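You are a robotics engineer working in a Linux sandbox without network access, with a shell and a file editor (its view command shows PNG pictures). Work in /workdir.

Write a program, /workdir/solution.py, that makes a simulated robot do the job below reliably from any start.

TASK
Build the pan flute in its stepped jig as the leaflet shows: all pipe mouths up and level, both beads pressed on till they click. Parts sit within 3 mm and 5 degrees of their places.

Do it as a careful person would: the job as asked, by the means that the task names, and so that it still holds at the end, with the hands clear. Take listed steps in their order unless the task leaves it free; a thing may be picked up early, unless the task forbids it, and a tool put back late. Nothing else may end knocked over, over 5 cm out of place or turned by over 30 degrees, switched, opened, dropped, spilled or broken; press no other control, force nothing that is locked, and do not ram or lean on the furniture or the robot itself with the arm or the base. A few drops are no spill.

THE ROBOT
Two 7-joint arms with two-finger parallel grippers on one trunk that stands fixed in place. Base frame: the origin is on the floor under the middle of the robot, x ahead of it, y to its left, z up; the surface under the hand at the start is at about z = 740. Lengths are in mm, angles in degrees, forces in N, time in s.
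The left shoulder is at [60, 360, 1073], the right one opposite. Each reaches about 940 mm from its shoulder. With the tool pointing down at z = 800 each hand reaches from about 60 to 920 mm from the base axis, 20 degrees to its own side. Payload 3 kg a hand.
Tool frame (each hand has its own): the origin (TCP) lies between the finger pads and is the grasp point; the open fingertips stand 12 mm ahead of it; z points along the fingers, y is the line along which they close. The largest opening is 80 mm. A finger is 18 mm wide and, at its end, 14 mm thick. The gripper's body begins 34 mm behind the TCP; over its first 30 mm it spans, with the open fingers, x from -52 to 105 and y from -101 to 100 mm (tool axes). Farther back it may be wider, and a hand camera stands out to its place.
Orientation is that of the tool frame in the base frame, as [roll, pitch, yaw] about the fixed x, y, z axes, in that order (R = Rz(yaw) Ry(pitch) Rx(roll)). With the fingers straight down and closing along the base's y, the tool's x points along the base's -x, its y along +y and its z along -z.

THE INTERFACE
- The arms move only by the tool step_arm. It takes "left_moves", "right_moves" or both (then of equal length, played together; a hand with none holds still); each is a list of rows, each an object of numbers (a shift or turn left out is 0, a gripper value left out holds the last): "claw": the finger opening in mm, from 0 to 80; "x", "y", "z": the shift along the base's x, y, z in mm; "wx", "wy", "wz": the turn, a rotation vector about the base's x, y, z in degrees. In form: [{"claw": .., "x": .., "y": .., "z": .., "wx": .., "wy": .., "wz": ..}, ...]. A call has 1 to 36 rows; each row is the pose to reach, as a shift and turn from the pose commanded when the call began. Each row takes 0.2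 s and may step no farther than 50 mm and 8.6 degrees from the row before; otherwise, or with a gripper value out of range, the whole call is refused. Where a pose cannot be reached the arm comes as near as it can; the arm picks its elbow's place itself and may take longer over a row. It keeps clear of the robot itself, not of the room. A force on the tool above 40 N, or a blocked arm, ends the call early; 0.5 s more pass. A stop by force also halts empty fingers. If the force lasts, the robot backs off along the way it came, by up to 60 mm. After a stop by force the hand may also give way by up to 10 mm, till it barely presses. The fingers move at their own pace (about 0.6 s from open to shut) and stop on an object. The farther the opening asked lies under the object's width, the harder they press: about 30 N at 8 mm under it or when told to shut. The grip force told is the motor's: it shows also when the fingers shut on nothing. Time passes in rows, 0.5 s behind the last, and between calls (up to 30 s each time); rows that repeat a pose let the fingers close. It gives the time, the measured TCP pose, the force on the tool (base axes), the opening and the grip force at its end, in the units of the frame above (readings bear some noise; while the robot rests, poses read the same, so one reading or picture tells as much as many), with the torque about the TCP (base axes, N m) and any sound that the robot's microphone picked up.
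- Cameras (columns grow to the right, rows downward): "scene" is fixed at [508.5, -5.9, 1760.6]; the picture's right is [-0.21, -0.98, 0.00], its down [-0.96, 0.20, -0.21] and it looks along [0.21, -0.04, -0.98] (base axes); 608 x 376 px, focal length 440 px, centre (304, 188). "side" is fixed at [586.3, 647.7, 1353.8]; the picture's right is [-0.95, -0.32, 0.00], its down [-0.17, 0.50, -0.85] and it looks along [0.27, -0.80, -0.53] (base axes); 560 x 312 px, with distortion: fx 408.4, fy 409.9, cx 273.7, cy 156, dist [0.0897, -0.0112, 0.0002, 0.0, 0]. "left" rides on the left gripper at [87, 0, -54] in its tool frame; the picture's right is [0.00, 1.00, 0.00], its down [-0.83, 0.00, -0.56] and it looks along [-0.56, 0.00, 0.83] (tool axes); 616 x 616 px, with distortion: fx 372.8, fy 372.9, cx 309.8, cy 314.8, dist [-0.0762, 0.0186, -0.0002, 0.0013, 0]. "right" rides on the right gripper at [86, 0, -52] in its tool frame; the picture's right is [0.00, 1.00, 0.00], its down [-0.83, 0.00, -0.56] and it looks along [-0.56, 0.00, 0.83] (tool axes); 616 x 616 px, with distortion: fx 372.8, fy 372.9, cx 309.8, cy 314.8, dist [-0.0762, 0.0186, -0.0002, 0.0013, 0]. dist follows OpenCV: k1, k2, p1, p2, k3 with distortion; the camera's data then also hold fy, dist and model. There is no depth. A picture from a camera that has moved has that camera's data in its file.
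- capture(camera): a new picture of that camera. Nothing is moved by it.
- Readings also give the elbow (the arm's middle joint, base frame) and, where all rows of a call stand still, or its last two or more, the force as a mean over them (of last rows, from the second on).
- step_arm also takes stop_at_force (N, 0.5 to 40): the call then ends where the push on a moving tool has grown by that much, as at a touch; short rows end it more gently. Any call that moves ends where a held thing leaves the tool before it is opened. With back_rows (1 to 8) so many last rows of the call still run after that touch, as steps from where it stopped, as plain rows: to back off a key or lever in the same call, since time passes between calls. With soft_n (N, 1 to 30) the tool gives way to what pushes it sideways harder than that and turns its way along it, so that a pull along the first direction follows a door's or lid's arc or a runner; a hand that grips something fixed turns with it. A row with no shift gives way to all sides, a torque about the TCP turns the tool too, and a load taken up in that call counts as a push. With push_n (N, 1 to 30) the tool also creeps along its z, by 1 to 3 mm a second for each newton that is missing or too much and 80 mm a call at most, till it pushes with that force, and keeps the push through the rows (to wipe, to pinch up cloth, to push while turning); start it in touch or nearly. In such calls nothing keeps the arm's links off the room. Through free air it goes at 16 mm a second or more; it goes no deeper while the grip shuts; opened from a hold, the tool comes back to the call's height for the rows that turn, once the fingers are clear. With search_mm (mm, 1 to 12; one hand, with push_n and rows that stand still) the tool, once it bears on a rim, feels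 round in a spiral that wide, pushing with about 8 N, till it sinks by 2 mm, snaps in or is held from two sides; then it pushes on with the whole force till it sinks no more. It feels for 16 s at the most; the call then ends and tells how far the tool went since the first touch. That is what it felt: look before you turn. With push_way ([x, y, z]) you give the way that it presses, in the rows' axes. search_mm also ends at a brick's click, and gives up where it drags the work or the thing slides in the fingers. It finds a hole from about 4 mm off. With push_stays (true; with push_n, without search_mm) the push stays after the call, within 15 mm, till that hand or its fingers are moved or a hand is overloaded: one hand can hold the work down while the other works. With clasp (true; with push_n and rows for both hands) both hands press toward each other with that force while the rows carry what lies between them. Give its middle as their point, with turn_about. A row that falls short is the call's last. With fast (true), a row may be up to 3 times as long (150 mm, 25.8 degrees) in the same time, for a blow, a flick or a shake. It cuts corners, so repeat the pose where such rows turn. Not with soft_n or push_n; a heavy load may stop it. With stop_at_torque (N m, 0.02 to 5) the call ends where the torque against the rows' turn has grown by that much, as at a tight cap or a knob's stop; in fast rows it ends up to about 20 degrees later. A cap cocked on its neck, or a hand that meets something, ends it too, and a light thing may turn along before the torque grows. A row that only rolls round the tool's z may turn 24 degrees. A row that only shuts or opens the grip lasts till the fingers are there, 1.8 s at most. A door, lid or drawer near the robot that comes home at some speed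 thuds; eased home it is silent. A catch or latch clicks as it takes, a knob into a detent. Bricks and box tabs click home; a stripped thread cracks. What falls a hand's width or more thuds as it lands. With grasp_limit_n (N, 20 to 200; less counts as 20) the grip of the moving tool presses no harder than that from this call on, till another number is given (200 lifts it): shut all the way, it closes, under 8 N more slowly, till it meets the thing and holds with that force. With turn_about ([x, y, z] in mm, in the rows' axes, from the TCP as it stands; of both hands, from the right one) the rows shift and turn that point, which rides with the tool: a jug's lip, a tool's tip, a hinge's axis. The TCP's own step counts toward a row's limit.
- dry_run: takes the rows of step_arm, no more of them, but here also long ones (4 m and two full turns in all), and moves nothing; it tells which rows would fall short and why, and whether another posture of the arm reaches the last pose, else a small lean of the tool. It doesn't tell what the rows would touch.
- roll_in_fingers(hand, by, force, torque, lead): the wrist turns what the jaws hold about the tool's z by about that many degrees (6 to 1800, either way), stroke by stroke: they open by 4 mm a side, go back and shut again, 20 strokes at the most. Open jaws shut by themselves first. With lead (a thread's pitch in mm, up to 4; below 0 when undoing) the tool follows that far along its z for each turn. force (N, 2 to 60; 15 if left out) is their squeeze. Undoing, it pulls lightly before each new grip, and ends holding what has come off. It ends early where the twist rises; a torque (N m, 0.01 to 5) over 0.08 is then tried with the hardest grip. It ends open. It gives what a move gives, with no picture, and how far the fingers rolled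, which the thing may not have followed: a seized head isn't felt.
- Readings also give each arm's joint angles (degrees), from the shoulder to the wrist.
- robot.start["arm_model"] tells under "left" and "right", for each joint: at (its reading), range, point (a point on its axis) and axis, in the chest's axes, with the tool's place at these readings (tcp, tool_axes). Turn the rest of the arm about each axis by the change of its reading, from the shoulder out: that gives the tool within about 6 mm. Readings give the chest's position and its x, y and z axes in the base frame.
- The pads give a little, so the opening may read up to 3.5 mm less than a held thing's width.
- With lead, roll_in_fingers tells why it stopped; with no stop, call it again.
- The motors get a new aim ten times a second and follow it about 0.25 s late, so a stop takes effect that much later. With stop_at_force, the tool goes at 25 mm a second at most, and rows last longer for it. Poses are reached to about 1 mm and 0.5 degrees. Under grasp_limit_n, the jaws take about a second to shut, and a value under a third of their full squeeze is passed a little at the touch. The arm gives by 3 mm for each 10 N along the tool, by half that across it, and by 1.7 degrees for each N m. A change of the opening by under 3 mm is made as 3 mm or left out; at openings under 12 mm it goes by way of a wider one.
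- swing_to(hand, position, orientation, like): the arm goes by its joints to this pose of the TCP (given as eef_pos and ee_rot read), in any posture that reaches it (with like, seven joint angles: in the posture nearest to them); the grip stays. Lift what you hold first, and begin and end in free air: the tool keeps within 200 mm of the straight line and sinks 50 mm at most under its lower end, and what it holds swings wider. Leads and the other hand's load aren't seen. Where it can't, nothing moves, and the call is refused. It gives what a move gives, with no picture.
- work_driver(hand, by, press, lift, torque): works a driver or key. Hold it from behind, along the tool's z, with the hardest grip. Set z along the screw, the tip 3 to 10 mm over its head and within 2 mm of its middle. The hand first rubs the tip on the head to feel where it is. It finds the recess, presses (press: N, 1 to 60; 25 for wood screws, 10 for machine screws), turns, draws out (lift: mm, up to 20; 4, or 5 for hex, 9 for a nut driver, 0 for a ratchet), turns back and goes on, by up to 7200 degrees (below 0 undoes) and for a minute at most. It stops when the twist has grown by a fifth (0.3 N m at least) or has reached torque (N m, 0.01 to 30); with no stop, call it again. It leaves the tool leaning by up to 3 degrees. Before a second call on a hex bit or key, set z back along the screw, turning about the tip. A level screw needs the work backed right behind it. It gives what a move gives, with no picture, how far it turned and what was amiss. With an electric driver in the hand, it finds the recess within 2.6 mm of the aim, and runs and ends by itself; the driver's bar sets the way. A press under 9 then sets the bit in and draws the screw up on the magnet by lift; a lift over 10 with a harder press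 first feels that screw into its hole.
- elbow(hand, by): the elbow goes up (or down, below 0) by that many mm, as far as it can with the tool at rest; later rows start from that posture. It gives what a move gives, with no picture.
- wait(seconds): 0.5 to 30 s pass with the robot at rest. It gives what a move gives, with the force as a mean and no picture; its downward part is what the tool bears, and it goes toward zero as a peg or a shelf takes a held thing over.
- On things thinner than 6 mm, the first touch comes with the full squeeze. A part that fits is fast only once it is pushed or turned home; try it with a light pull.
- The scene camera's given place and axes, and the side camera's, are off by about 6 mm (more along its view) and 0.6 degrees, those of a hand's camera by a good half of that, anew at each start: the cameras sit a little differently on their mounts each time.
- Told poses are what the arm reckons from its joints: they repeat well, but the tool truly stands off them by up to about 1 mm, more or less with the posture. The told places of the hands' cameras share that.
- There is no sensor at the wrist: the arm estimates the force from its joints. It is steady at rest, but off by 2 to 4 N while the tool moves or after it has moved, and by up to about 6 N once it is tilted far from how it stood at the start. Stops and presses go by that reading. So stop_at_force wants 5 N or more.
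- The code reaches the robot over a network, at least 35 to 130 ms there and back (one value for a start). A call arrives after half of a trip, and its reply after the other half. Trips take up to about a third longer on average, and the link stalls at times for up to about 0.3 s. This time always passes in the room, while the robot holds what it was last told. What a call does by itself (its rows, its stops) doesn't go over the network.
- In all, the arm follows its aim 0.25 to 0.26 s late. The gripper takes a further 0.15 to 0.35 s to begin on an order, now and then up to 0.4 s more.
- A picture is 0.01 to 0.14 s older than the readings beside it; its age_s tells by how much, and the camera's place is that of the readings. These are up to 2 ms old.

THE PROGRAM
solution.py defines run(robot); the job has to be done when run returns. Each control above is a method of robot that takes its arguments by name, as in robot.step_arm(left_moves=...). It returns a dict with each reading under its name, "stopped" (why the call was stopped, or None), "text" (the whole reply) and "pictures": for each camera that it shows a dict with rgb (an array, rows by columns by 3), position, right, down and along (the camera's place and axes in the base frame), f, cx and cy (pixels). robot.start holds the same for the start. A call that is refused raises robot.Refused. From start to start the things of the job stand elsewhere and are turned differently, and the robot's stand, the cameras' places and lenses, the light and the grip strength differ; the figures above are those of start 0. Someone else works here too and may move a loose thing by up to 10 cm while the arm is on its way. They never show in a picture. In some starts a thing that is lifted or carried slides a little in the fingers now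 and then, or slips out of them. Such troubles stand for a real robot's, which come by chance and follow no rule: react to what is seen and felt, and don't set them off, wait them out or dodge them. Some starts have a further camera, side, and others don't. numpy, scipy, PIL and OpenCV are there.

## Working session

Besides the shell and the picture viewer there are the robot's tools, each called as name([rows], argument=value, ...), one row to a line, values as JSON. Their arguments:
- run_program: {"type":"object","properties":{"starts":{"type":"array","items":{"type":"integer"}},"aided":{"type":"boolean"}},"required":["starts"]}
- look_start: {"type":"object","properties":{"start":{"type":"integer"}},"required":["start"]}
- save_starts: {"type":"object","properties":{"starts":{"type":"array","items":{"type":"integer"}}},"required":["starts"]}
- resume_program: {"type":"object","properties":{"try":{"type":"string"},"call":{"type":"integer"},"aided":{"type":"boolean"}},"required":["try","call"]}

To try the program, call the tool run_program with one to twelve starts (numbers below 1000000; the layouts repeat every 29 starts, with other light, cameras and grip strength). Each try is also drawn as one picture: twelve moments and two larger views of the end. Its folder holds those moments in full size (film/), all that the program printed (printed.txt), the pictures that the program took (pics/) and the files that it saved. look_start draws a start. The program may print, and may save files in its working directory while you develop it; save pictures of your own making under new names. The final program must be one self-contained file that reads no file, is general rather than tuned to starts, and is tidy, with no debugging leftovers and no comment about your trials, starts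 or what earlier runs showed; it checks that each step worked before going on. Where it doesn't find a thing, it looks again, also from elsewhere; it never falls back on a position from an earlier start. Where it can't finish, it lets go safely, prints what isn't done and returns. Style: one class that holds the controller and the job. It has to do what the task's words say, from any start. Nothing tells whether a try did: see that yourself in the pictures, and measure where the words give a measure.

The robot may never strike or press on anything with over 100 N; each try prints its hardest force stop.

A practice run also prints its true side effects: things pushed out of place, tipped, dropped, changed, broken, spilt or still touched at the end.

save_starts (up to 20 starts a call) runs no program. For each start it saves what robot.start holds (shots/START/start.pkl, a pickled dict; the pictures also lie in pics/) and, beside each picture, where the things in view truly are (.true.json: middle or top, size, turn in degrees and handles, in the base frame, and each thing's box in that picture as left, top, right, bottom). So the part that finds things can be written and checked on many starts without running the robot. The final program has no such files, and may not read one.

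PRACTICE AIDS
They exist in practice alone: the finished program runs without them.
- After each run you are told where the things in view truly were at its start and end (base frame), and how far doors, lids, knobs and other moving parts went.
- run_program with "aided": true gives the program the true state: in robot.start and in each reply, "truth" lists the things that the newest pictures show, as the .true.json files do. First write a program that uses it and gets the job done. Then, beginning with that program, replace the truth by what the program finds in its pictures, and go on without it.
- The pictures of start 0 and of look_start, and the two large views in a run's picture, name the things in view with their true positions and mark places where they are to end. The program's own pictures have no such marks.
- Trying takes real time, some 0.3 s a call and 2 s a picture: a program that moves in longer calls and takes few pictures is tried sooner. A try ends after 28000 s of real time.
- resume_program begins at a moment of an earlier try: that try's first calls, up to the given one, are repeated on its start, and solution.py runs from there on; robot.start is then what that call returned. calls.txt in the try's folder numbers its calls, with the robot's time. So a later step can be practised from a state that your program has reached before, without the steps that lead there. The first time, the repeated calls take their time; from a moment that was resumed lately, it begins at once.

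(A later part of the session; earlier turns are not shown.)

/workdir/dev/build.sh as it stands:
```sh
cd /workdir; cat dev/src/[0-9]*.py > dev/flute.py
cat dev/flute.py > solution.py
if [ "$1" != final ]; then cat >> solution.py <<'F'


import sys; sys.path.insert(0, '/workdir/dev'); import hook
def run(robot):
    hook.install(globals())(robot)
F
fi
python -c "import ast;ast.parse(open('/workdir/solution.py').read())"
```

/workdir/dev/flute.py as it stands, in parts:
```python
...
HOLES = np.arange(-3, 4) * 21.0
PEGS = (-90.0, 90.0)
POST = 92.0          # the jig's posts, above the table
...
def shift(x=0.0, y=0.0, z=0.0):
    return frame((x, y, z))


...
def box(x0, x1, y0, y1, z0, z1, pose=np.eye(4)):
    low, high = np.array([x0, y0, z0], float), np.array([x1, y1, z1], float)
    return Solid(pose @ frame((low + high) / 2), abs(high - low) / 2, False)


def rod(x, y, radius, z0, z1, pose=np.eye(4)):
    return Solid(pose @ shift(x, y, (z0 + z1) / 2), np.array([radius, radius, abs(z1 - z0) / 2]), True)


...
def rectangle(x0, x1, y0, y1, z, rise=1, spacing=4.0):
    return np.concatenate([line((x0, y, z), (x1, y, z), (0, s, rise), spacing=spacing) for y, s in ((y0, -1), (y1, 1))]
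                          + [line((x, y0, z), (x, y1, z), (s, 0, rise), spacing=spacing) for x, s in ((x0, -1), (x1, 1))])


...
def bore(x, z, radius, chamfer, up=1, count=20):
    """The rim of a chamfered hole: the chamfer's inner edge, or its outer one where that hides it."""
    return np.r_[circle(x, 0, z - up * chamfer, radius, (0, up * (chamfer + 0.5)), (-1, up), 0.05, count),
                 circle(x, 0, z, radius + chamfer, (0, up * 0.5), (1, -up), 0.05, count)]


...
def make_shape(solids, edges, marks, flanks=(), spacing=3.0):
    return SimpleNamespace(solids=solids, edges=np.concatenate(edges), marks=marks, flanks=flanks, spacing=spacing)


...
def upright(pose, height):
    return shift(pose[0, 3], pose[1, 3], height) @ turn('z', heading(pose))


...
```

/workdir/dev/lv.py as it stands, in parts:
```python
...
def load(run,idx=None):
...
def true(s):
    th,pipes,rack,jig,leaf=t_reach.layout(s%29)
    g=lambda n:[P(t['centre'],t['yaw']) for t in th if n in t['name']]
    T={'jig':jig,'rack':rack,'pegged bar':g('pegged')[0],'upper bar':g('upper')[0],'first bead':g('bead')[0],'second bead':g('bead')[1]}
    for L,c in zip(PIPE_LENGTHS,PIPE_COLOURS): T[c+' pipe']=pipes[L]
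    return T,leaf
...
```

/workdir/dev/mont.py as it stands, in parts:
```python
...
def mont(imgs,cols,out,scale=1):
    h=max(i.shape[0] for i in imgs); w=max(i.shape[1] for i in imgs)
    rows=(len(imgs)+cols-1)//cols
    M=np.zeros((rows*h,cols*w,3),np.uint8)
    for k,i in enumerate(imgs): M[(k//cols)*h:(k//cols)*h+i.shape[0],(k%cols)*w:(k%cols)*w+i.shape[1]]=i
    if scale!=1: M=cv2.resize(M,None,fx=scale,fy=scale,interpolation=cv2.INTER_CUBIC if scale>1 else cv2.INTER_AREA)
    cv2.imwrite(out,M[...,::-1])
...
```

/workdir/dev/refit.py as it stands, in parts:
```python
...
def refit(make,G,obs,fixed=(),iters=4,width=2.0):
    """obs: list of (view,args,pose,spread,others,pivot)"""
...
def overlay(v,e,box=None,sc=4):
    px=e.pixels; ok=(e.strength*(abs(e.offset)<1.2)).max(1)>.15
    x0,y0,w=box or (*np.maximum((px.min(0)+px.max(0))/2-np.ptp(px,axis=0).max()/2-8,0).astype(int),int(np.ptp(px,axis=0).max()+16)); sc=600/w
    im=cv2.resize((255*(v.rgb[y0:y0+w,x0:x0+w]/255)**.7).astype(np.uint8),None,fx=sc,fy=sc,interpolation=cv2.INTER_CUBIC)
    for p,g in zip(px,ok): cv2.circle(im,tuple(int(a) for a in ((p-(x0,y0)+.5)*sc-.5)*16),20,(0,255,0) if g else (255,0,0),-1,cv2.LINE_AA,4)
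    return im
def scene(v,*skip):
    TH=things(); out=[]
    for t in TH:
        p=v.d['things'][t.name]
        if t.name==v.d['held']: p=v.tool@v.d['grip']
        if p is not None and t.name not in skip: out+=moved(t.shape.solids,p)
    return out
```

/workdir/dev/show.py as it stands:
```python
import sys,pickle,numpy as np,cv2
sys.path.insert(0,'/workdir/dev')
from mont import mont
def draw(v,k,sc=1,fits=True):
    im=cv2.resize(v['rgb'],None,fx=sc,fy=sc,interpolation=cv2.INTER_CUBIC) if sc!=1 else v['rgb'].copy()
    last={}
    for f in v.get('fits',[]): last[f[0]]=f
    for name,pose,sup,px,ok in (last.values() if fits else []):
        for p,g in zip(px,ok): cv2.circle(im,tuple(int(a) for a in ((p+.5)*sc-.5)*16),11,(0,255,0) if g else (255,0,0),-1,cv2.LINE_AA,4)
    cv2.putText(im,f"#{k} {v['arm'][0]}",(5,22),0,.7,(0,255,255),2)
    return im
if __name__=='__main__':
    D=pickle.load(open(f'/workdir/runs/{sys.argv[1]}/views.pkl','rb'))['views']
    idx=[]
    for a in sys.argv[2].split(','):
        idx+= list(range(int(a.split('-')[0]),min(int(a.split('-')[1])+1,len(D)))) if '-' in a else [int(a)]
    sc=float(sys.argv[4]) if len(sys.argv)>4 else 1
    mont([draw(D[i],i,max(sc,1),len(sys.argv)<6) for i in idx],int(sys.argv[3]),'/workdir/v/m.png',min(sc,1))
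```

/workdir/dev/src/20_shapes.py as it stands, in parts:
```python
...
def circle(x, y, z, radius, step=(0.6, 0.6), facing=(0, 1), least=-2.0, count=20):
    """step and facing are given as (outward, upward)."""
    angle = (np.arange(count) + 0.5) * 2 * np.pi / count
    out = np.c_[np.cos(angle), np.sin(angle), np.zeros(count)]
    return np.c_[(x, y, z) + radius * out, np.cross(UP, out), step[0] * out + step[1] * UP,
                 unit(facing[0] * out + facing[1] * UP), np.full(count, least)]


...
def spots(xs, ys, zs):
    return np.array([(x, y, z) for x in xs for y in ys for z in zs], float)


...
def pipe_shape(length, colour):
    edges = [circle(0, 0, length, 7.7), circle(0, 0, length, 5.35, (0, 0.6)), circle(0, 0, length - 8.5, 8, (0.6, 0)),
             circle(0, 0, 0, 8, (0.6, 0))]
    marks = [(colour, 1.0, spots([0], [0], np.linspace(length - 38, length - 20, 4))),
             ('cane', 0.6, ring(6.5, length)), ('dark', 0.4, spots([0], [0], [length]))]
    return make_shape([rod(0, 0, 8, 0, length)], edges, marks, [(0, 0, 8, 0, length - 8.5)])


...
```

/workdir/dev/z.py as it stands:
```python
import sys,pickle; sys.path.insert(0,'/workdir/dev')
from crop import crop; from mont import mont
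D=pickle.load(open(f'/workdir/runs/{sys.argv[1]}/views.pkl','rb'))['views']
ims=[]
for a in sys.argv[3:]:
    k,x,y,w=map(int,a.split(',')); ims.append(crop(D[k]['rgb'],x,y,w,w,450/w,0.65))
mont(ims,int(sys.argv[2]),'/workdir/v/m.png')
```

```bash
cd /workdir; python - <<'E'
import re
p='dev/src/20_shapes.py'; s=open(p).read()
old=s[s.index("    edges = [circle(0, 0, length, 7.7)"):s.index("    marks = [(colour, 1.0, spots([0], [0], np.linspace(length - 38")]
new="""    edges = [circle(0, 0, length, 7.14, count=24), circle(0, 0, length, 5.66, (0, 0.6), count=24)]
    edges += [circle(0, 0, z, 8, (0.6, 0), count=30) for z in (3.3, 8.2, length - 8.06)]
"""
s=s.replace(old,new).replace("[(0, 0, 8, 0, length - 8.5)])","[(0, 0, 8, 3.3, length - 1)], 4.0)")
open(p,'w').write(s)
E
sh dev/build.sh; grep -n -E "look #|^\[ *[0-9]+\] (pick|seat|seek|confirm|inspect|sight_jig) " runs/010_start9/log.txt | head -60; cat dev/crop.py dev/mont.py
```

```text
15:[    8]   look #0
22:[   12]   look #1
28:[   15]   look #2
34:[   21]   look #3
40:[   24]   look #4
129:[   32] pick pegged bar namespace(cost=np.float64(1.4365663087431093), arm=namespace
133:[   43]   look #5
134:[   43] confirm pegged bar #5
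136:[   43] confirm -> True 0.1s
139:[   46]   look #6
140:[   46] confirm pegged bar #6 1.0
142:[   46] confirm -> False 0.0s
145:[   52]   look #7
146:[   52] inspect right #7
149:[   52] seat right
152:[   65]   look #8
153:[   65] inspect right #8
156:[   65] sight_jig #8
158:[   65] sight_jig -> True 0.0s
160:[   68]   look #9
161:[   68] inspect right #9
164:[   68] sight_jig #9
166:[   68] sight_jig -> True 0.0s
169:[   74]   look #10
172:[   79]   look #11
173:[   79] sight_jig #11
175:[   79] sight_jig -> True 0.0s
176:[   79] confirm pegged bar #11
178:[   80] confirm -> True 0.1s
181:[   80] pick red pipe namespace(cost=np.float64(2.2110964444059955), arm=namespace
185:[   85]   look #12
186:[   85] confirm red pipe #12
188:[   85] confirm -> True 0.0s
191:[   88]   look #13
192:[   88] confirm red pipe #13 1.0
194:[   88] confirm -> True 0.0s
197:[   93]   look #14
198:[   93] inspect right #14
201:[   93] seat right
204:[  100]   look #15
205:[  100] inspect right #15
208:[  101] sight_jig #15
210:[  101] sight_jig -> True 0.0s
212:[  103]   look #16
213:[  103] inspect right #16
216:[  103] sight_jig #16
218:[  103] sight_jig -> True 0.0s
221:[  113]   look #17
224:[  117]   look #18
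225:[  117] sight_jig #18
227:[  118] sight_jig -> True 0.0s
228:[  118] confirm red pipe #18
230:[  118] confirm -> True 0.0s
233:[  118] pick orange pipe namespace(cost=np.float64(0.6112040154805315), arm=namespace
237:[  121]   look #19
238:[  121] confirm orange pipe #19
240:[  122] confirm -> True 0.0s
243:[  125]   look #20
244:[  125] confirm orange pipe #20 1.0
246:[  125] confirm -> True 0.0s
import cv2,numpy as np
def crop(img,x0,y0,w,h,s,gamma=1.0):
    a=img[y0:y0+h,x0:x0+w]
    a=(255*(a/255.)**gamma).astype(np.uint8)
    a=cv2.resize(a,None,fx=s,fy=s,interpolation=cv2.INTER_CUBIC)
    for x in range((x0+19)//20*20,x0+w,20):
        X=int((x-x0+.5)*s); cv2.line(a,(X,0),(X,6),(0,255,255),1); cv2.putText(a,str(x),(X-10,18),0,.35,(0,255,255),1)
    for y in range((y0+19)//20*20,y0+h,20):
        Y=int((y-y0+.5)*s); cv2.line(a,(0,Y),(6,Y),(0,255,255),1); cv2.putText(a,str(y),(8,Y+4),0,.35,(0,255,255),1)
    return a
import sys,pickle,numpy as np,cv2
def mont(imgs,cols,out,scale=1):
    h=max(i.shape[0] for i in imgs); w=max(i.shape[1] for i in imgs)
    rows=(len(imgs)+cols-1)//cols
    M=np.zeros((rows*h,cols*w,3),np.uint8)
    for k,i in enumerate(imgs): M[(k//cols)*h:(k//cols)*h+i.shape[0],(k%cols)*w:(k%cols)*w+i.shape[1]]=i
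    if scale!=1: M=cv2.resize(M,None,fx=scale,fy=scale,interpolation=cv2.INTER_CUBIC if scale>1 else cv2.INTER_AREA)
    cv2.imwrite(out,M[...,::-1])
if __name__=='__main__':
    S=pickle.load(open(sys.argv[1],'rb'))
    idx=[int(a) for a in sys.argv[3].split(',')]
    mont([np.ascontiguousarray(S[i]['pic']['rgb']) for i in idx],int(sys.argv[4]),sys.argv[2],float(sys.argv[5]) if len(sys.argv)>5 else 1)
```

```bash
cd /workdir; python dev/show.py 010_start9 5-16 4 0.6
```

```text
(no output)
```

View /workdir/v/m.png

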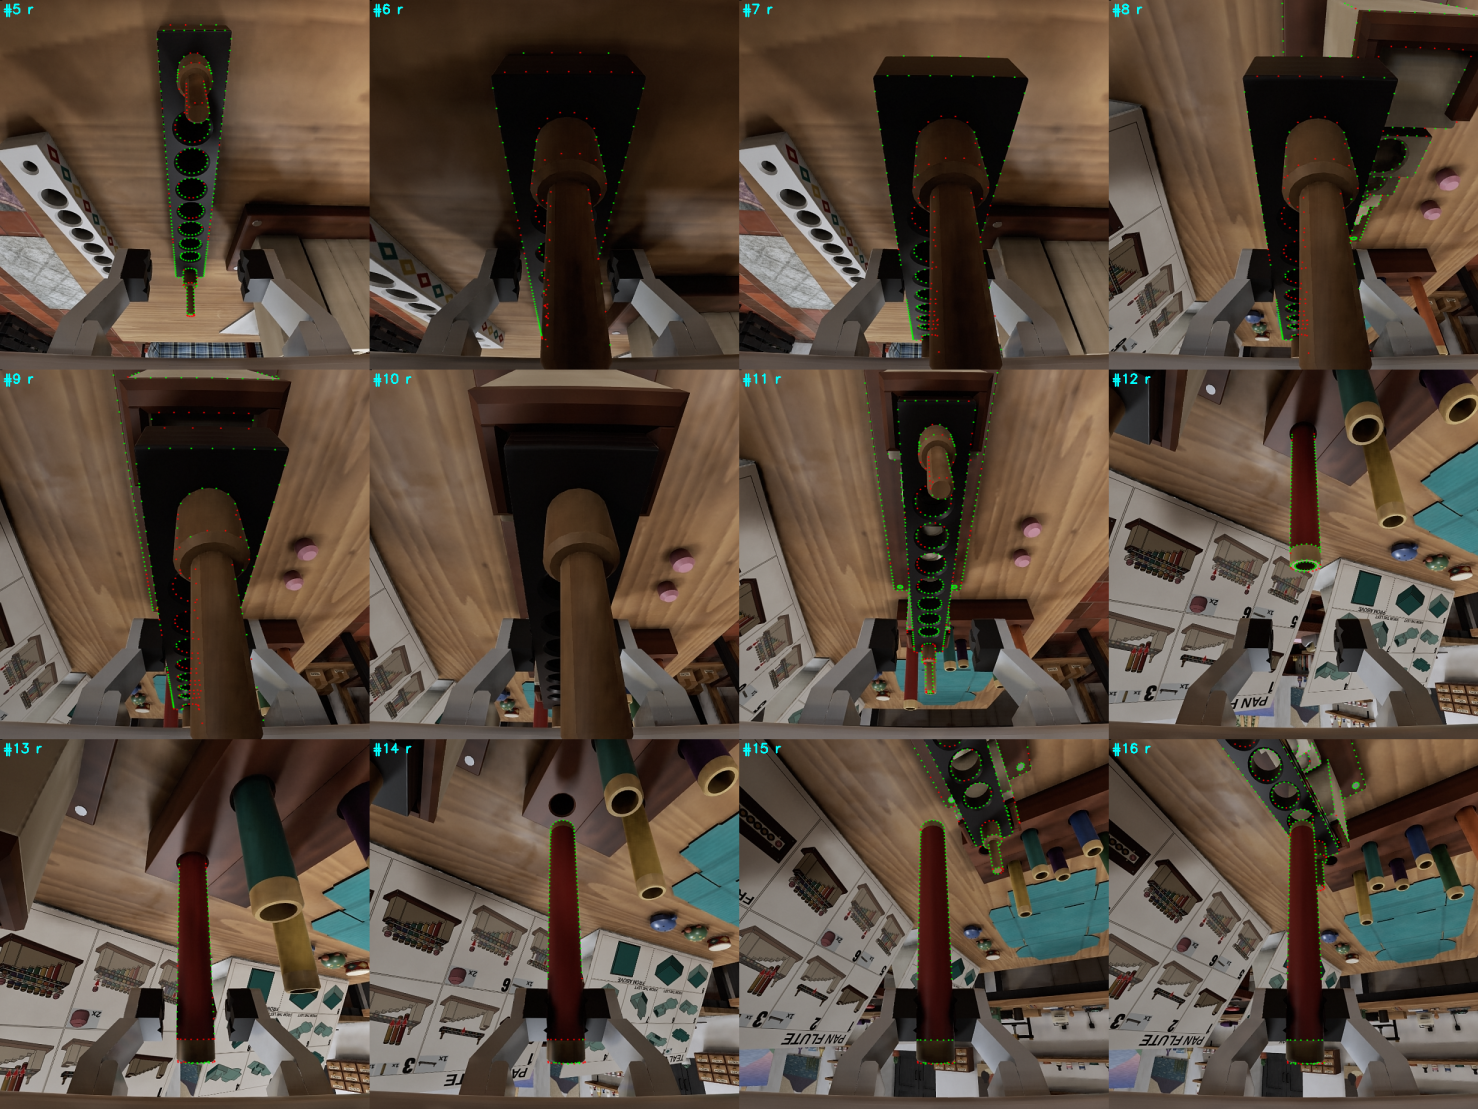

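```bash
cd /workdir; python dev/z.py 010_start9 3 5,270,70,140 11,265,75,140 11,270,450,100 15,390,110,130 18,330,40,200 9,250,180,220; grep -n "pegged\|upper\|bead" shots/9/pics/*scene*.true.json | head; python - <<'E'
import json,glob
for f in sorted(glob.glob('/workdir/shots/9/pics/*scene*.true.json')):
    for t in json.load(open(f)):
        print(t)
E
```

```text
1:{"time_s": 0.0, "things": [{"name": "pegged flute bar", "centre": [716.0, -251.0, 767.0], "size": [208.0, 28.0, 54.0], "yaw": -177.0, "tilt": 0, "foot_top_z": [740.0, 794.0], "box": [367, 90, 439, 179]}, {"name": "upper flute bar", "centre": [769.0, -332.0, 747.0], "size": [208.0, 28.0, 14.0], "yaw": 10.0, "tilt": 0, "foot_top_z": [740.0, 754.0], "box": [380, 59, 434, 113]}, {"name": "flute pipe", "centre": [785.0, 98.0, 812.0], "size": [16.0, 16.0, 135.0], "yaw": -90.0, "tilt": 0, "foot_top_z": [745.0, 880.0], "box": [223, 162, 240, 190]}, {"name": "flute pipe", "centre": [635.0, 98.0, 805.0], "size": [16.0, 16.0, 120.0], "yaw": -90.0, "tilt": 0, "foot_top_z": [745.0, 865.0], "box": [266, 236, 278, 256]}, {"name": "flute pipe", "centre": [760.0, 142.0, 798.0], "size": [16.0, 16.0, 107.0], "yaw": -90.0, "tilt": 0, "foot_top_z": [745.0, 852.0], "box": [210, 191, 226, 212]}, {"name": "flute pipe", "centre": [660.0, 142.0, 795.0], "size": [16.0, 16.0, 100.0], "yaw": -90.0, "tilt": 0, "foot_top_z": [745.0, 845.0], "box": [238, 240, 251, 256]}, {"name": "flute pipe", "centre": [735.0, 98.0, 790.0], "size": [16.0, 16.0, 90.0], "yaw": -90.0, "tilt": 0, "foot_top_z": [745.0, 835.0], "box": [240, 194, 252, 211]}, {"name": "flute pipe", "centre": [685.0, 98.0, 785.0], "size": [16.0, 16.0, 80.0], "yaw": -90.0, "tilt": 0, "foot_top_z": [745.0, 825.0], "box": [254, 218, 265, 233]}, {"name": "flute pipe", "centre": [710.0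, 142.0, 780.0], "size": [16.0, 16.0, 71.0], "yaw": -90.0, "tilt": 0, "foot_top_z": [745.0, 816.0], "box": [226, 220, 238, 234]}, {"name": "locking bead", "centre": [652.0, -18.0, 749.0], "size": [19.0, 19.0, 17.0], "yaw": 108.0, "tilt": 0, "foot_top_z": [740.0, 757.0], "box": [317, 211, 326, 222]}, {"name": "locking bead", "centre": [655.0, -64.0, 749.0], "size": [19.0, 19.0, 17.0], "yaw": 93.0, "tilt": 0, "foot_top_z": [740.0, 757.0], "box": [335, 198, 345, 209]}, {"name": "teal gift box left front ear", "centre": [613.0, 336.0, 741.0], "handles": [[623.0, 313.0, 741.0]], "moves": "turns", "axis": [-1.0, 0.0, 0.0], "pivot": [612.0, 365.0, 741.0], "now": -0.0, "shut_open": [90.0, 0.0]}, {"name": "teal gift box inner wall", "centre": [715.0, 278.0, 741.0], "handles": [[715.0, 261.0, 741.0]], "moves": "turns", "axis": [-1.0, 0.0, 0.0], "pivot": [715.0, 304.0, 741.0], "now": -0.0, "shut_open": [90.0, 0.0], "box": [143, 230, 199, 302]}, {"name": "teal gift box wall top", "centre": [715.0, 307.0, 741.0], "moves": "turns", "axis": [-1.0, 0.0, 0.0], "pivot": [715.0, 311.0, 741.0], "now": -0.0, "shut_open": [90.0, 0.0], "box": [140, 241, 171, 296]}, {"name": "teal gift box left side", "centre": [613.0, 433.0, 741.0], "moves": "turns", "axis": [0.0, 1.0, 0.0], "pivot": [639.0, 433.0, 741.0], "now": -0.0, "shut_open": [90.0, 0.0]}, {"name": "teal gift box front wall", "centre": [715.0, 336.0, 741.0], "moves": "turns", "axis": [-1.0, 0.0, 0.0], "pivot": [715.0, 362.0, 741.0], "now": -0.0, "shut_open": [90.0, 0.0], "box": [115, 241, 165, 293]}]}
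time_s
things
```

View /workdir/v/m.png

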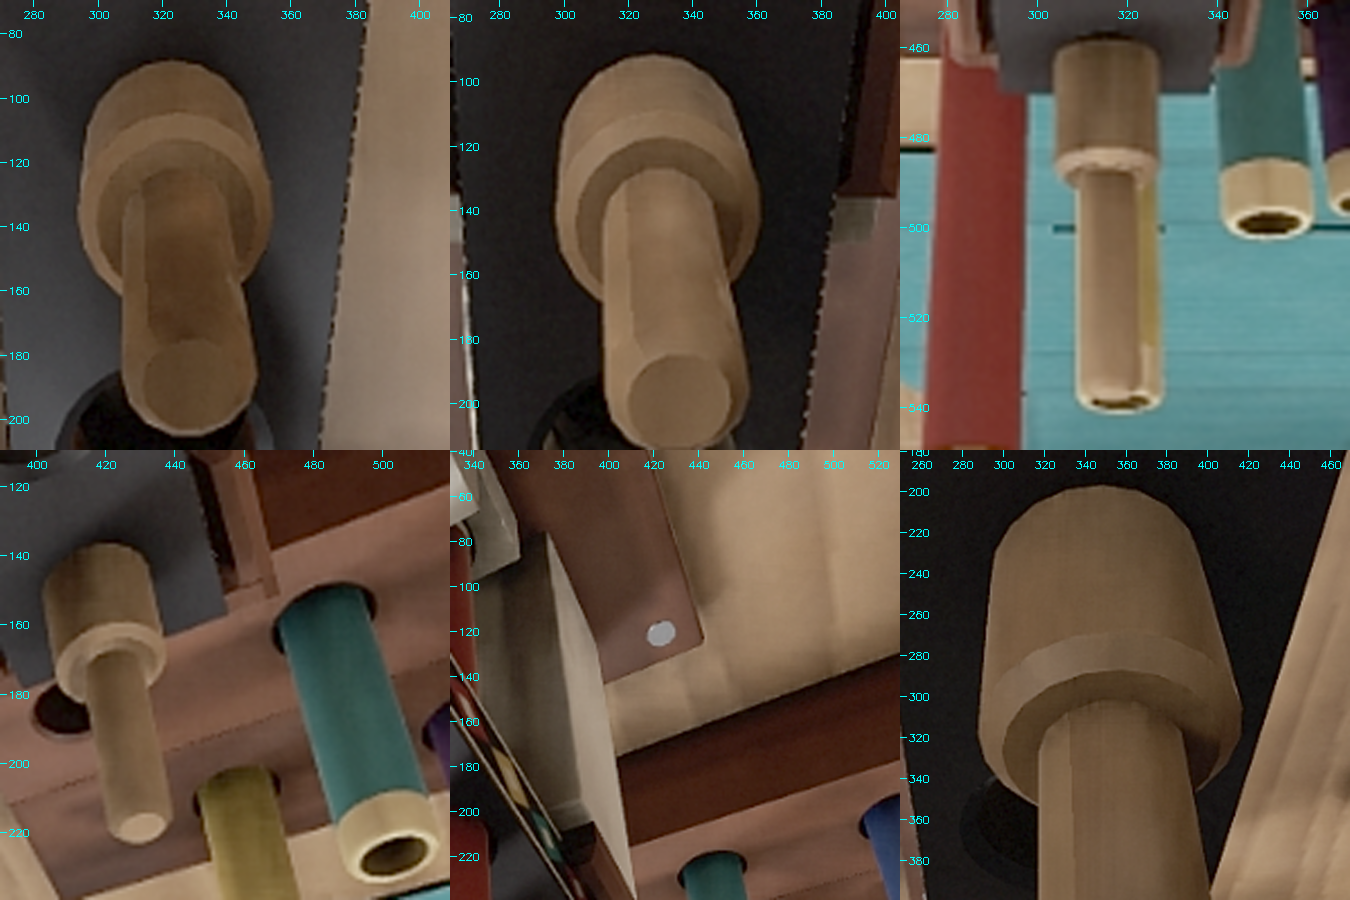

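```bash
cd /workdir; cat > dev/r_bar.py <<'E'
from refit import *
def mk(G):
    B=G['B']
    solids=[box(-G['l'],G['l'],-G['w'],G['w'],0,B)]
    edges=[rectangle(-G['l'],G['l'],-G['w'],G['w'],B),rectangle(-G['l'],G['l'],-G['w'],G['w'],0,-1,6)]
    edges+=[bore(x,z,G['hr'],G['hc'],up) for x in HOLES for z,up in((B,1),(0,-1))]
    fl=[]
    for x in PEGS:
        solids+=[rod(x,0,G['cr'],B,G['cz']),rod(x,0,G['pr'],G['cz'],G['pz'])]
        fl+=[(x,0,G['cr'],B,G['cz']-G['cc']),(x,0,G['pr'],G['cz'],G['pz']-G['pc'])]
        edges+=[circle(x,0,G['cz']-G['cc'],G['cr'],count=14),circle(x,0,G['cz'],G['cr']-G['cc'],(0,0.6),count=14),circle(x,0,B,G['cr'],count=14),circle(x,0,G['pz'],G['pr']-G['pc'],(0,0.6),count=10)]
    return make_shape(solids,edges,[],fl)
D,V=load('010_start9'); obs=[]
seat=D['jig']@shift(z=POST)
for v in V:
    if v.id in(5,6): T=upright(v.d['things']['pegged bar'],740); obs.append((v,(),T,(1.5,1.5,.5,.2,.2,1),scene(v,'pegged bar'),np.eye(4)))
    elif v.id in(7,8,9): obs.append((v,(),v.tool@v.d['grip'],(1.5,1.5,1,1,1,1),scene(v,'pegged bar'),np.eye(4)))
    elif v.id>=11: obs.append((v,(),v.d['things']['jig']@shift(z=POST),(1,1,.5,.2,.2,.3),scene(v,'pegged bar'),np.eye(4)))
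G=dict(B=14.,l=104.,w=14.,hr=8.6,hc=1.4,cr=6.,cz=28.,cc=1.,pr=3.4,pz=54.,pc=1.)
res=refit(mk,G,obs,iters=7)
for (i,r,d,e) in res: print(i,round(r.support,2),r.count,d.round(1))
mont([overlay(V[i],e) for i,r,d,e in res if i in(5,7,9,11,15,16)],3,'v/m.png')
E
cd /workdir; python dev/r_bar.py
```

```text
{'B': 13.78, 'l': 103.92, 'w': 13.99, 'hr': 8.54, 'hc': 1.38, 'cr': 6.49, 'cz': 28.86, 'cc': -0.01, 'pr': 3.51, 'pz': 54.08, 'pc': 0.98} sd [0.09 0.05 0.02 0.02 0.06 0.01 0.09 0.02 0.01 0.09 0.03] sup 0.781
5 0.8 377 [ 0.8  0.5 -0.7  0.1  0.1 -0.1]
6 0.73 142 [ 0.3 -0.1 -0.6  0.1 -0.1  0.1]
7 0.82 183 [ 0.3  1.3  0.5  0.7 -0.1 -0.6]
8 0.72 184 [-0.1  0.2  0.3  0.7  0.   0. ]
9 0.66 183 [-0.1  0.1  0.3  0.7 -0.1 -0. ]
11 0.81 372 [-0.1 -0.4  0.1 -0.2 -0.  -0. ]
15 0.85 160 [-0.5 -0.7  0.1 -0.  -0.   0. ]
16 0.81 150 [-0.2  0.4 -0.3 -0.  -0.1 -0. ]
17 0.66 162 [-0.  -0.1 -0.  -0.1  0.   0. ]
18 0.76 180 [-0.2 -0.7 -0.  -0.1 -0.   0. ]
22 0.77 274 [ 1.  -0.2  0.3  0.   0.  -0.3]
23 0.78 251 [-0.4 -0.2  0.4 -0.1  0.  -0.3]
24 0.82 184 [ 0.3  0.2  0.6 -0.  -0.1 -0.2]
25 0.79 236 [ 0.1 -0.1  0.5 -0.1 -0.1 -0.2]
29 0.79 179 [ 0.4  0.1  0.2 -0.1 -0.1 -0.2]
30 0.86 160 [ 0.1 -0.   0.2 -0.  -0.2 -0. ]
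31 0.81 142 [-0.5  0.2 -0.3 -0.  -0.1 -0.1]
32 0.81 246 [-0.2 -0.5 -0.2 -0.  -0.1  0.1]
36 0.77 245 [-0.5 -0.7 -0.4  0.1 -0.  -0.2]
37 0.78 255 [-0.  -0.4  0.2  0.1 -0.  -0. ]
38 0.72 251 [-0.  -0.3  0.2 -0.  -0.1 -0.1]
39 0.8 281 [-0.6 -0.4  0.1  0.  -0.1 -0.1]
40 0.92 116 [ 0.9 -0.3  0.3  0.1  0.   0. ]
41 0.85 37 [ 0.9 -0.2  0.1 -0.   0.   0.1]
42 0.89 117 [ 0.8 -0.4  0.2  0.1 -0.   0. ]
43 0.8 175 [ 0.1  0.3  0.4  0.  -0.  -0. ]
44 0.75 206 [-0.4 -0.6 -0.2  0.  -0.   0.1]
45 0.62 137 [-0.3 -0.2 -0.1 -0.  -0.  -0.1]
46 0.76 260 [-0.5 -0.1  0.3  0.  -0.  -0.1]
50 0.76 221 [-0.3 -1.  -0.3  0.1 -0.  -0.1]
51 0.81 173 [ 0.3 -0.3  0.1  0.  -0.1 -0. ]
52 0.73 138 [-0.8  0.   0.3 -0.  -0.1 -0.1]
53 0.76 175 [-1.1 -0.7  0.2 -0.  -0.  -0. ]
57 0.75 172 [ 0.2  0.   0.4 -0.   0.   0. ]
58 0.79 145 [-0.3 -0.  -0.   0.  -0.   0. ]
59 0.77 135 [ 0.7 -0.1  0.1  0.  -0.  -0. ]
60 0.79 163 [-0.3 -0.4  0.1 -0.   0.  -0.1]
```

View /workdir/v/m.png

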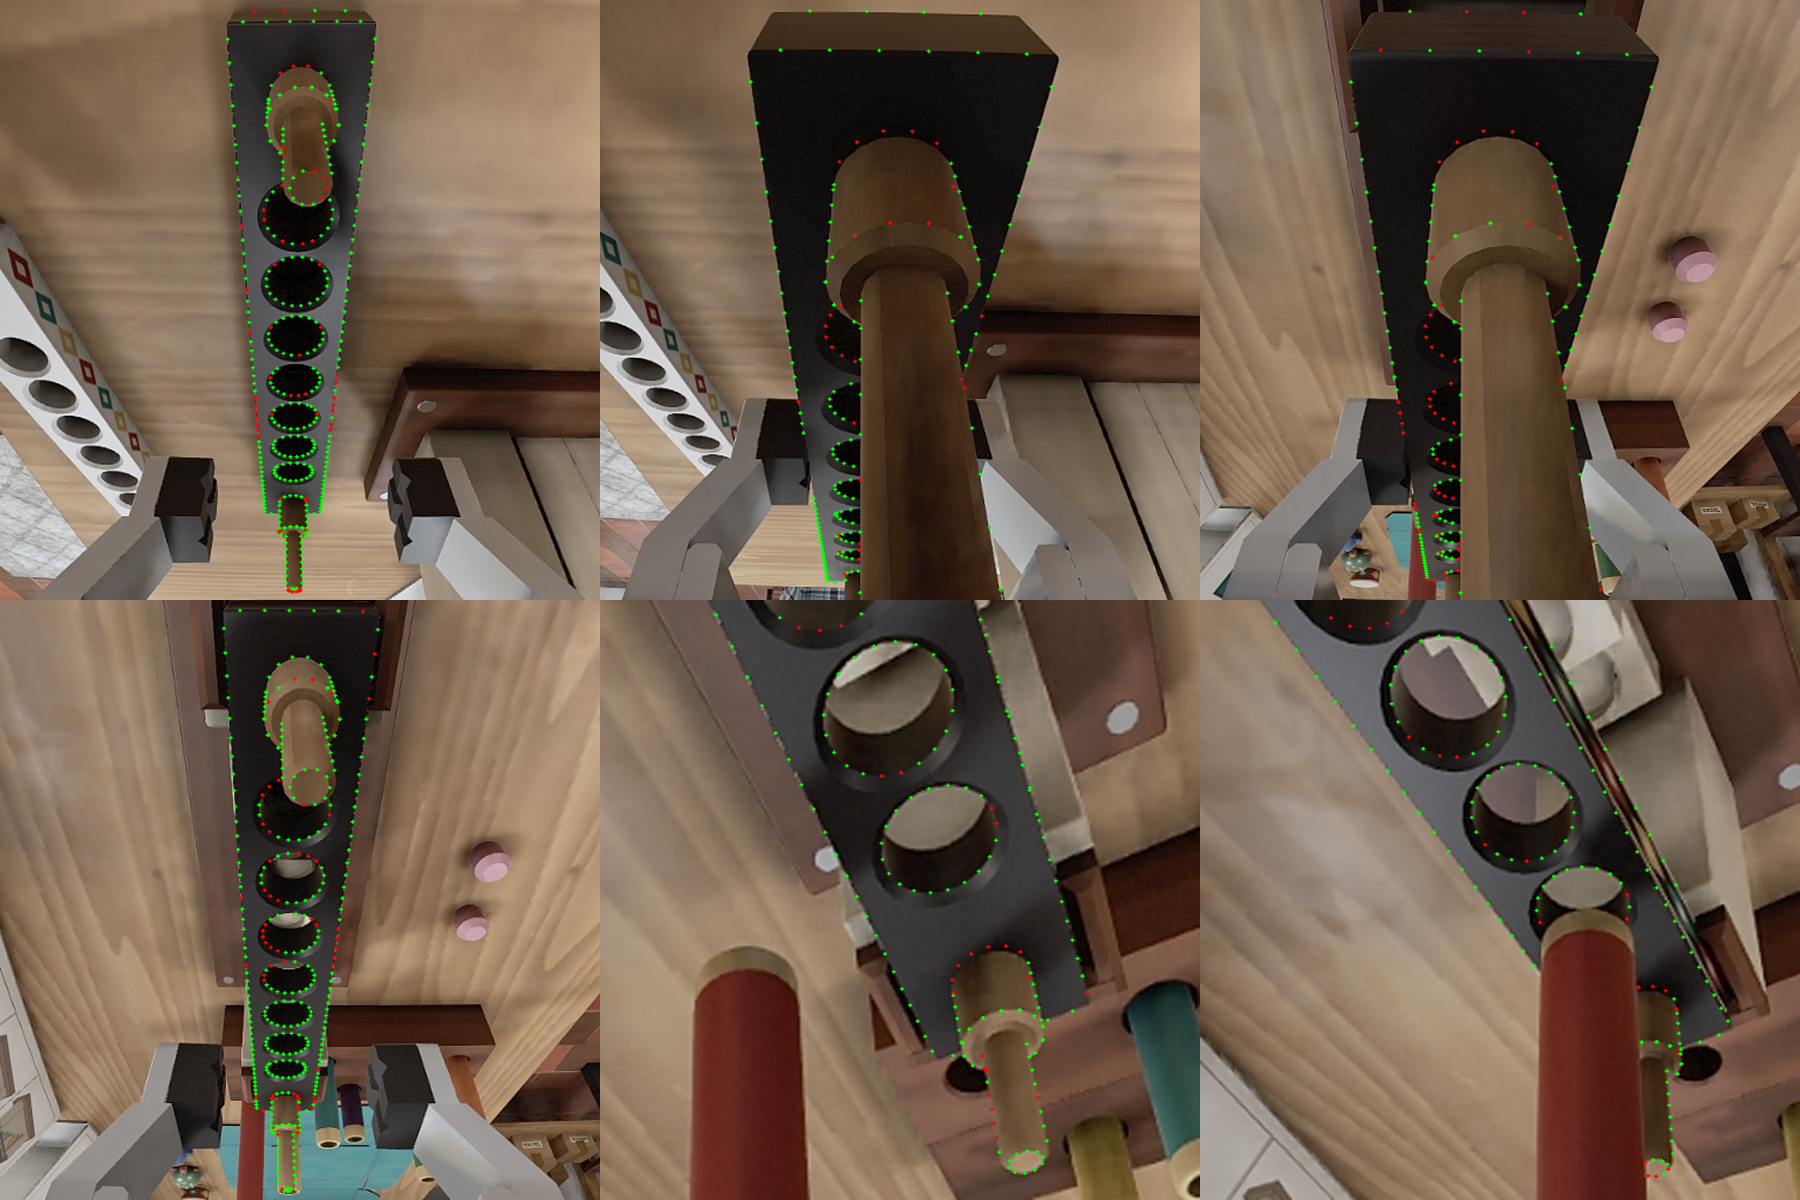

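```bash
cd /workdir; sed -i "s/circle(x,0,B,G\['cr'\],count=14)/circle(x,0,G['cb'],G['cr'],count=14)/; s/^G=dict.*/G=dict(B=14.,l=104.,w=14.,hr=8.55,hc=1.4,cr=6.5,cz=30.,cc=1.,pr=3.5,pz=54.,pc=1.,cb=15.)/; s/^for (i,r,d,e) in res: print.*//" dev/r_bar.py; python dev/r_bar.py; python - <<'E'
import cv2
m=cv2.imread('/workdir/v/m.png'); cv2.imwrite('/workdir/v/m.png',m[:600])
E
```

```text
{'B': 13.77, 'l': 103.88, 'w': 14.0, 'hr': 8.54, 'hc': 1.34, 'cr': 6.49, 'cz': 30.15, 'cc': 1.25, 'pr': 3.5, 'pz': 54.1, 'pc': 0.97, 'cb': 15.4} sd [0.09 0.04 0.02 0.02 0.06 0.01 0.09 0.02 0.01 0.09 0.03 0.11] sup 0.793
```

View /workdir/v/m.png

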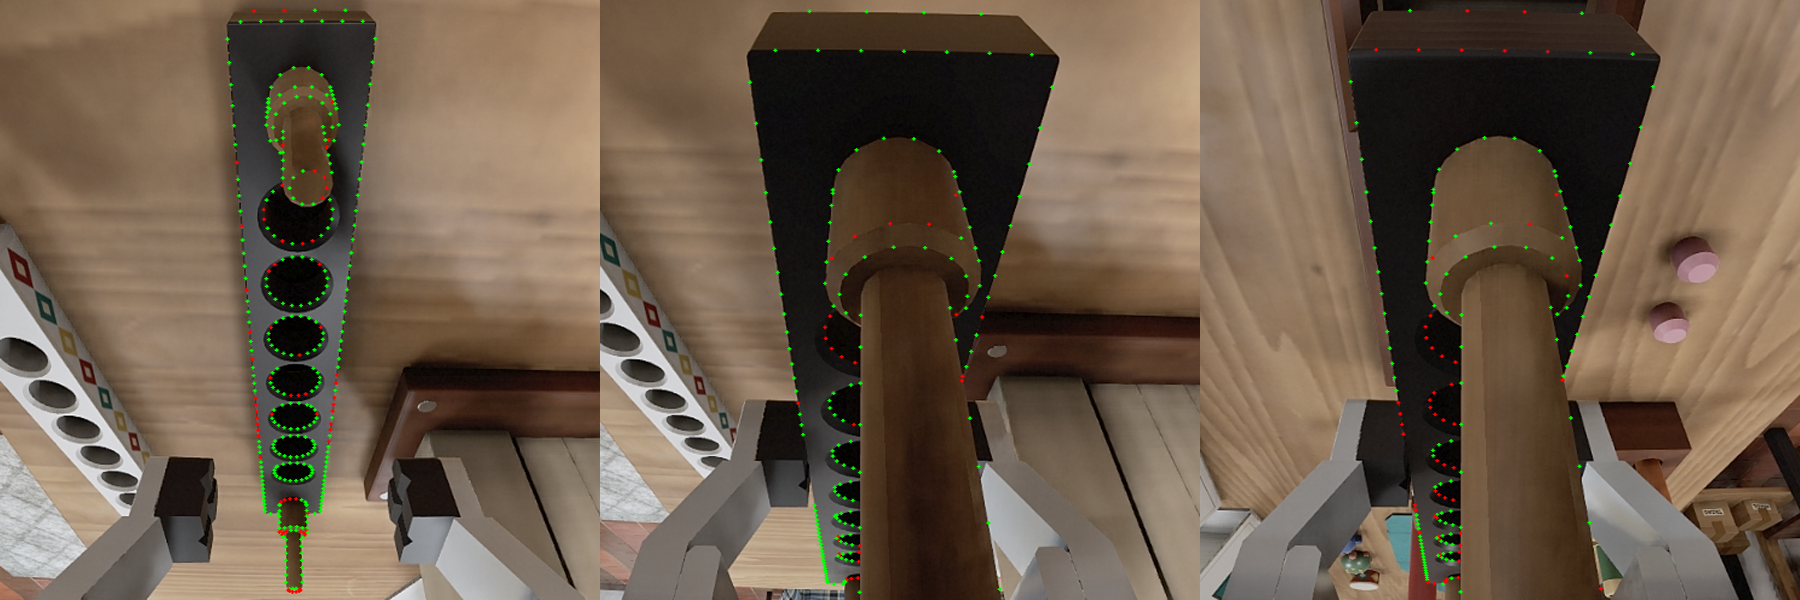

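```bash
cd /workdir; cat runs/010_start9/printed.txt | head -30; grep -n -B1 "stop_at_force': 9" runs/010_start9/log.txt | cut -c1-260; head -20 runs/010_start9/calls.txt; wc -l runs/010_start9/calls.txt; ls runs/010_start9
```

```text
pegged bar short by [-0.2 -0.1  0.4]
pegged bar off [ 0.1  0.1 -0.1 -0.4 -0.1 -0.1]
red pipe short by [0.6 0.9 0.4]
red pipe off [-0.1  0.4  0.1 -0.1  0.1 -0.1]
orange pipe short by [0.5 0.4 0.1]
orange pipe off [-0.7 -0.2  0.1 -0.   0.1  0.4]
yellow pipe short by [0.  1.1 2.7]
yellow pipe off [ 1.4  1.1  3.  -0.2  0.1 -0.5]
green pipe short by [ 0.7  0.2 49.4]
green pipe off [ 0.1  0.1 50.  -0.   0.2 -0.2]
teal pipe short by [0.3 0.2 4.1]
teal pipe off [ 1.5 -0.5  3.6 -0.   0.1  0.1]
blue pipe short by [0.  1.  2.2]
blue pipe off [-1.6 -1.1  1.7  0.3 -0.4 -0.4]
purple pipe short by [ 0.3  1.  18.1]
purple pipe off [-1.3 -1.3 17.3  0.2 -0.6 -0. ]
Traceback (most recent call last):
  File "/workdir/dev/hook.py", line 57, in run
    try: b.build()
         ~~~~~~~^^
  File "/workdir/dev/hook.py", line 49, in w
    try: r=_m(self,*a,**k)
           ~~^^^^^^^^^^^^^
  File "solution.py", line 1046, in build
    self.pick(part, plan)
    ~~~~~~~~~^^^^^^^^^^^^
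  File "/workdir/dev/hook.py", line 49, in w
    try: r=_m(self,*a,**k)
           ~~^^^^^^^^^^^^^
  File "solution.py", line 985, in pick
167-[   70]   play r n=1 claw=None  t=54.2 at [ 764.5 -106.6  858.1] err [ 0.3  0.3  0.2  0.4 -0.1 -0. ] F [0.5, 1.0, 3.5] gap 27.8 27.0 q [ -4  53  30  77 -17  52 -65]  
168:[   73]   play r n=5 claw=None {'stop_at_force': 9} t=55.8 at [ 764.  -107.   846.3] err [-0.2 -0.1  4.4 -0.  -0.1 -0.1] F [0.3, 2.1, 10.5] gap 27.8 26.7 q [ -3  54  29  77 -18  51 -65]  
--
219-[  105]   play r n=1 claw=None  t=78.6 at [763.1 -22.9 969.7] err [-0.8 -0.3  0.2  0.1 -0.   0. ] F [0.5, -0.1, 0.7] gap 15.7 26.8 q [ -3  42  33  89  -4  31 -39]  
220:[  112]   play r n=25 claw=None {'stop_at_force': 9} t=84.2 at [764.5 -21.7 877.9] err [ 0.6  0.9  4.4 -0.1 -0.   0.1] F [-1.2, -0.8, 7.7] gap 15.7 26.9 q [ -1  51  30  88  -6  24 -40]  
--
271-[  138]   play r n=1 claw=None  t=103.7 at [762.9 -45.6 956.7] err [-0.2  0.2  0.8  0.3 -0.2 -0.1] F [1.0, -0.7, 3.0] gap 15.9 27.0 q [ 12  51  21  61 -17  70 -39]  
272:[  145]   play r n=21 claw=None {'stop_at_force': 9} t=108.5 at [763.6 -45.4 879. ] err [0.5 0.4 4.1 0.1 0.  0.4] F [1.7, 1.0, 10.3] gap 15.9 27.2 q [ 12  56  19  63 -18  64 -39]  
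--
323-[  185]   play r n=1 claw=None  t=140.1 at [764.4 -66.1 940.7] err [ 0.3  0.2 -0.2  0.1 -0.2  0.1] F [-0.3, -1.2, 2.1] gap 15.9 27.1 q [11 43  9 79 30 53 89]  
324:[  191]   play r n=17 claw=None {'stop_at_force': 9} t=144.3 at [764.1 -65.2 879.6] err [ 0.   1.1  6.7 -0.2  0.1 -0.4] F [2.0, -0.8, 3.1] gap 15.9 27.3 q [10 48 10 79 30 48 88]  {'stopped in row 17 (right hand)': "the force on the tool changed by as much 
--
375-[  223]   play r n=1 claw=None  t=169.8 at [763.3 -89.2 938.3] err [ 0.6  0.1  0.6  0.1  0.2 -0.2] F [1.1, 1.9, 1.9] gap 15.9 26.9 q [  9  48  19  67 -16  68 -42]  
376:[  225]   play r n=16 claw=None {'stop_at_force': 9} t=171.4 at [763.4 -89.1 930.1] err [ 0.7  0.2 53.4  0.   0.3 -0.2] F [1.2, 1.1, 0.9] gap 15.9 26.6 q [  9  49  19  68 -16  68 -42]  {'stopped in row 5 (right hand)': "the force on the tool changed by as 
--
427-[  272]   play r n=1 claw=None  t=203.1 at [ 764.5 -107.8  935.2] err [ 0.4 -0.1  0.5  0.1 -0.   0. ] F [-1.6, -2.0, 0.9] gap 15.1 27.0 q [ 4 42 11 84 42 54 76]  
428:[  278]   play r n=13 claw=None {'stop_at_force': 9} t=206.3 at [ 764.4 -107.5  891.8] err [ 0.3  0.2  8.1  0.1 -0.   0. ] F [-0.8, -0.3, 3.1] gap 15.1 26.8 q [ 4 46 11 83 43 51 74]  {'stopped in row 13 (right hand)': "the force on the tool changed by as m
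--
479-[  314]   play r n=1 claw=None  t=232.5 at [ 763.1 -122.9  913.5] err [-0.8  0.7 -0.3  0.2  0.2  0.1] F [-0.2, -0.7, 1.5] gap 15.7 26.6 q [ -7  45  28  84   5  50 -80]  
480:[  321]   play r n=11 claw=None {'stop_at_force': 9} t=235.4 at [ 763.9 -122.6  879. ] err [ 0.   1.   6.2  0.4 -0.4 -0.4] F [0.2, -0.6, 3.9] gap 15.7 27.3 q [ -6  48  27  84   4  46 -81]  {'stopped in row 11 (right hand)': "the force on the tool changed b
--
531-[  354]   play r n=1 claw=None  t=259.4 at [ 765.2 -151.5  906.8] err [ 0.3  0.6  0.   0.1 -0.2 -0.1] F [0.2, 1.2, 0.4] gap 15.7 26.9 q [ -7  44  25  85   4  50 -82]  
532:[  357]   play r n=9 claw=None {'stop_at_force': 9} t=261.2 at [ 765.2 -151.1  896.9] err [ 0.3  1.  22.1  0.3 -0.5 -0.1] F [2.0, -0.1, 2.4] gap 15.7 27.3 q [ -7  45  25  85   4  48 -82]  {'stopped in row 6 (right hand)': "the force on the tool changed by 
1 2.7 s step_arm
2 5.5 s step_arm
3 5.6 s capture
4 9.5 s step_arm
5 9.6 s capture
6 13.4 s step_arm
7 13.5 s capture
8 16.1 s step_arm
9 16.1 s capture
10 21.9 s step_arm
11 22.0 s capture
12 25.2 s step_arm
13 25.3 s capture
14 39.1 s step_arm
15 39.2 s capture
16 40.1 s step_arm
17 42.7 s step_arm
18 42.8 s capture
19 44.4 s step_arm
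20 46.0 s step_arm
159 runs/010_start9/calls.txt
calls.txt
film
film.png
log.txt
pics
printed.txt
solution.py
views.pkl
```

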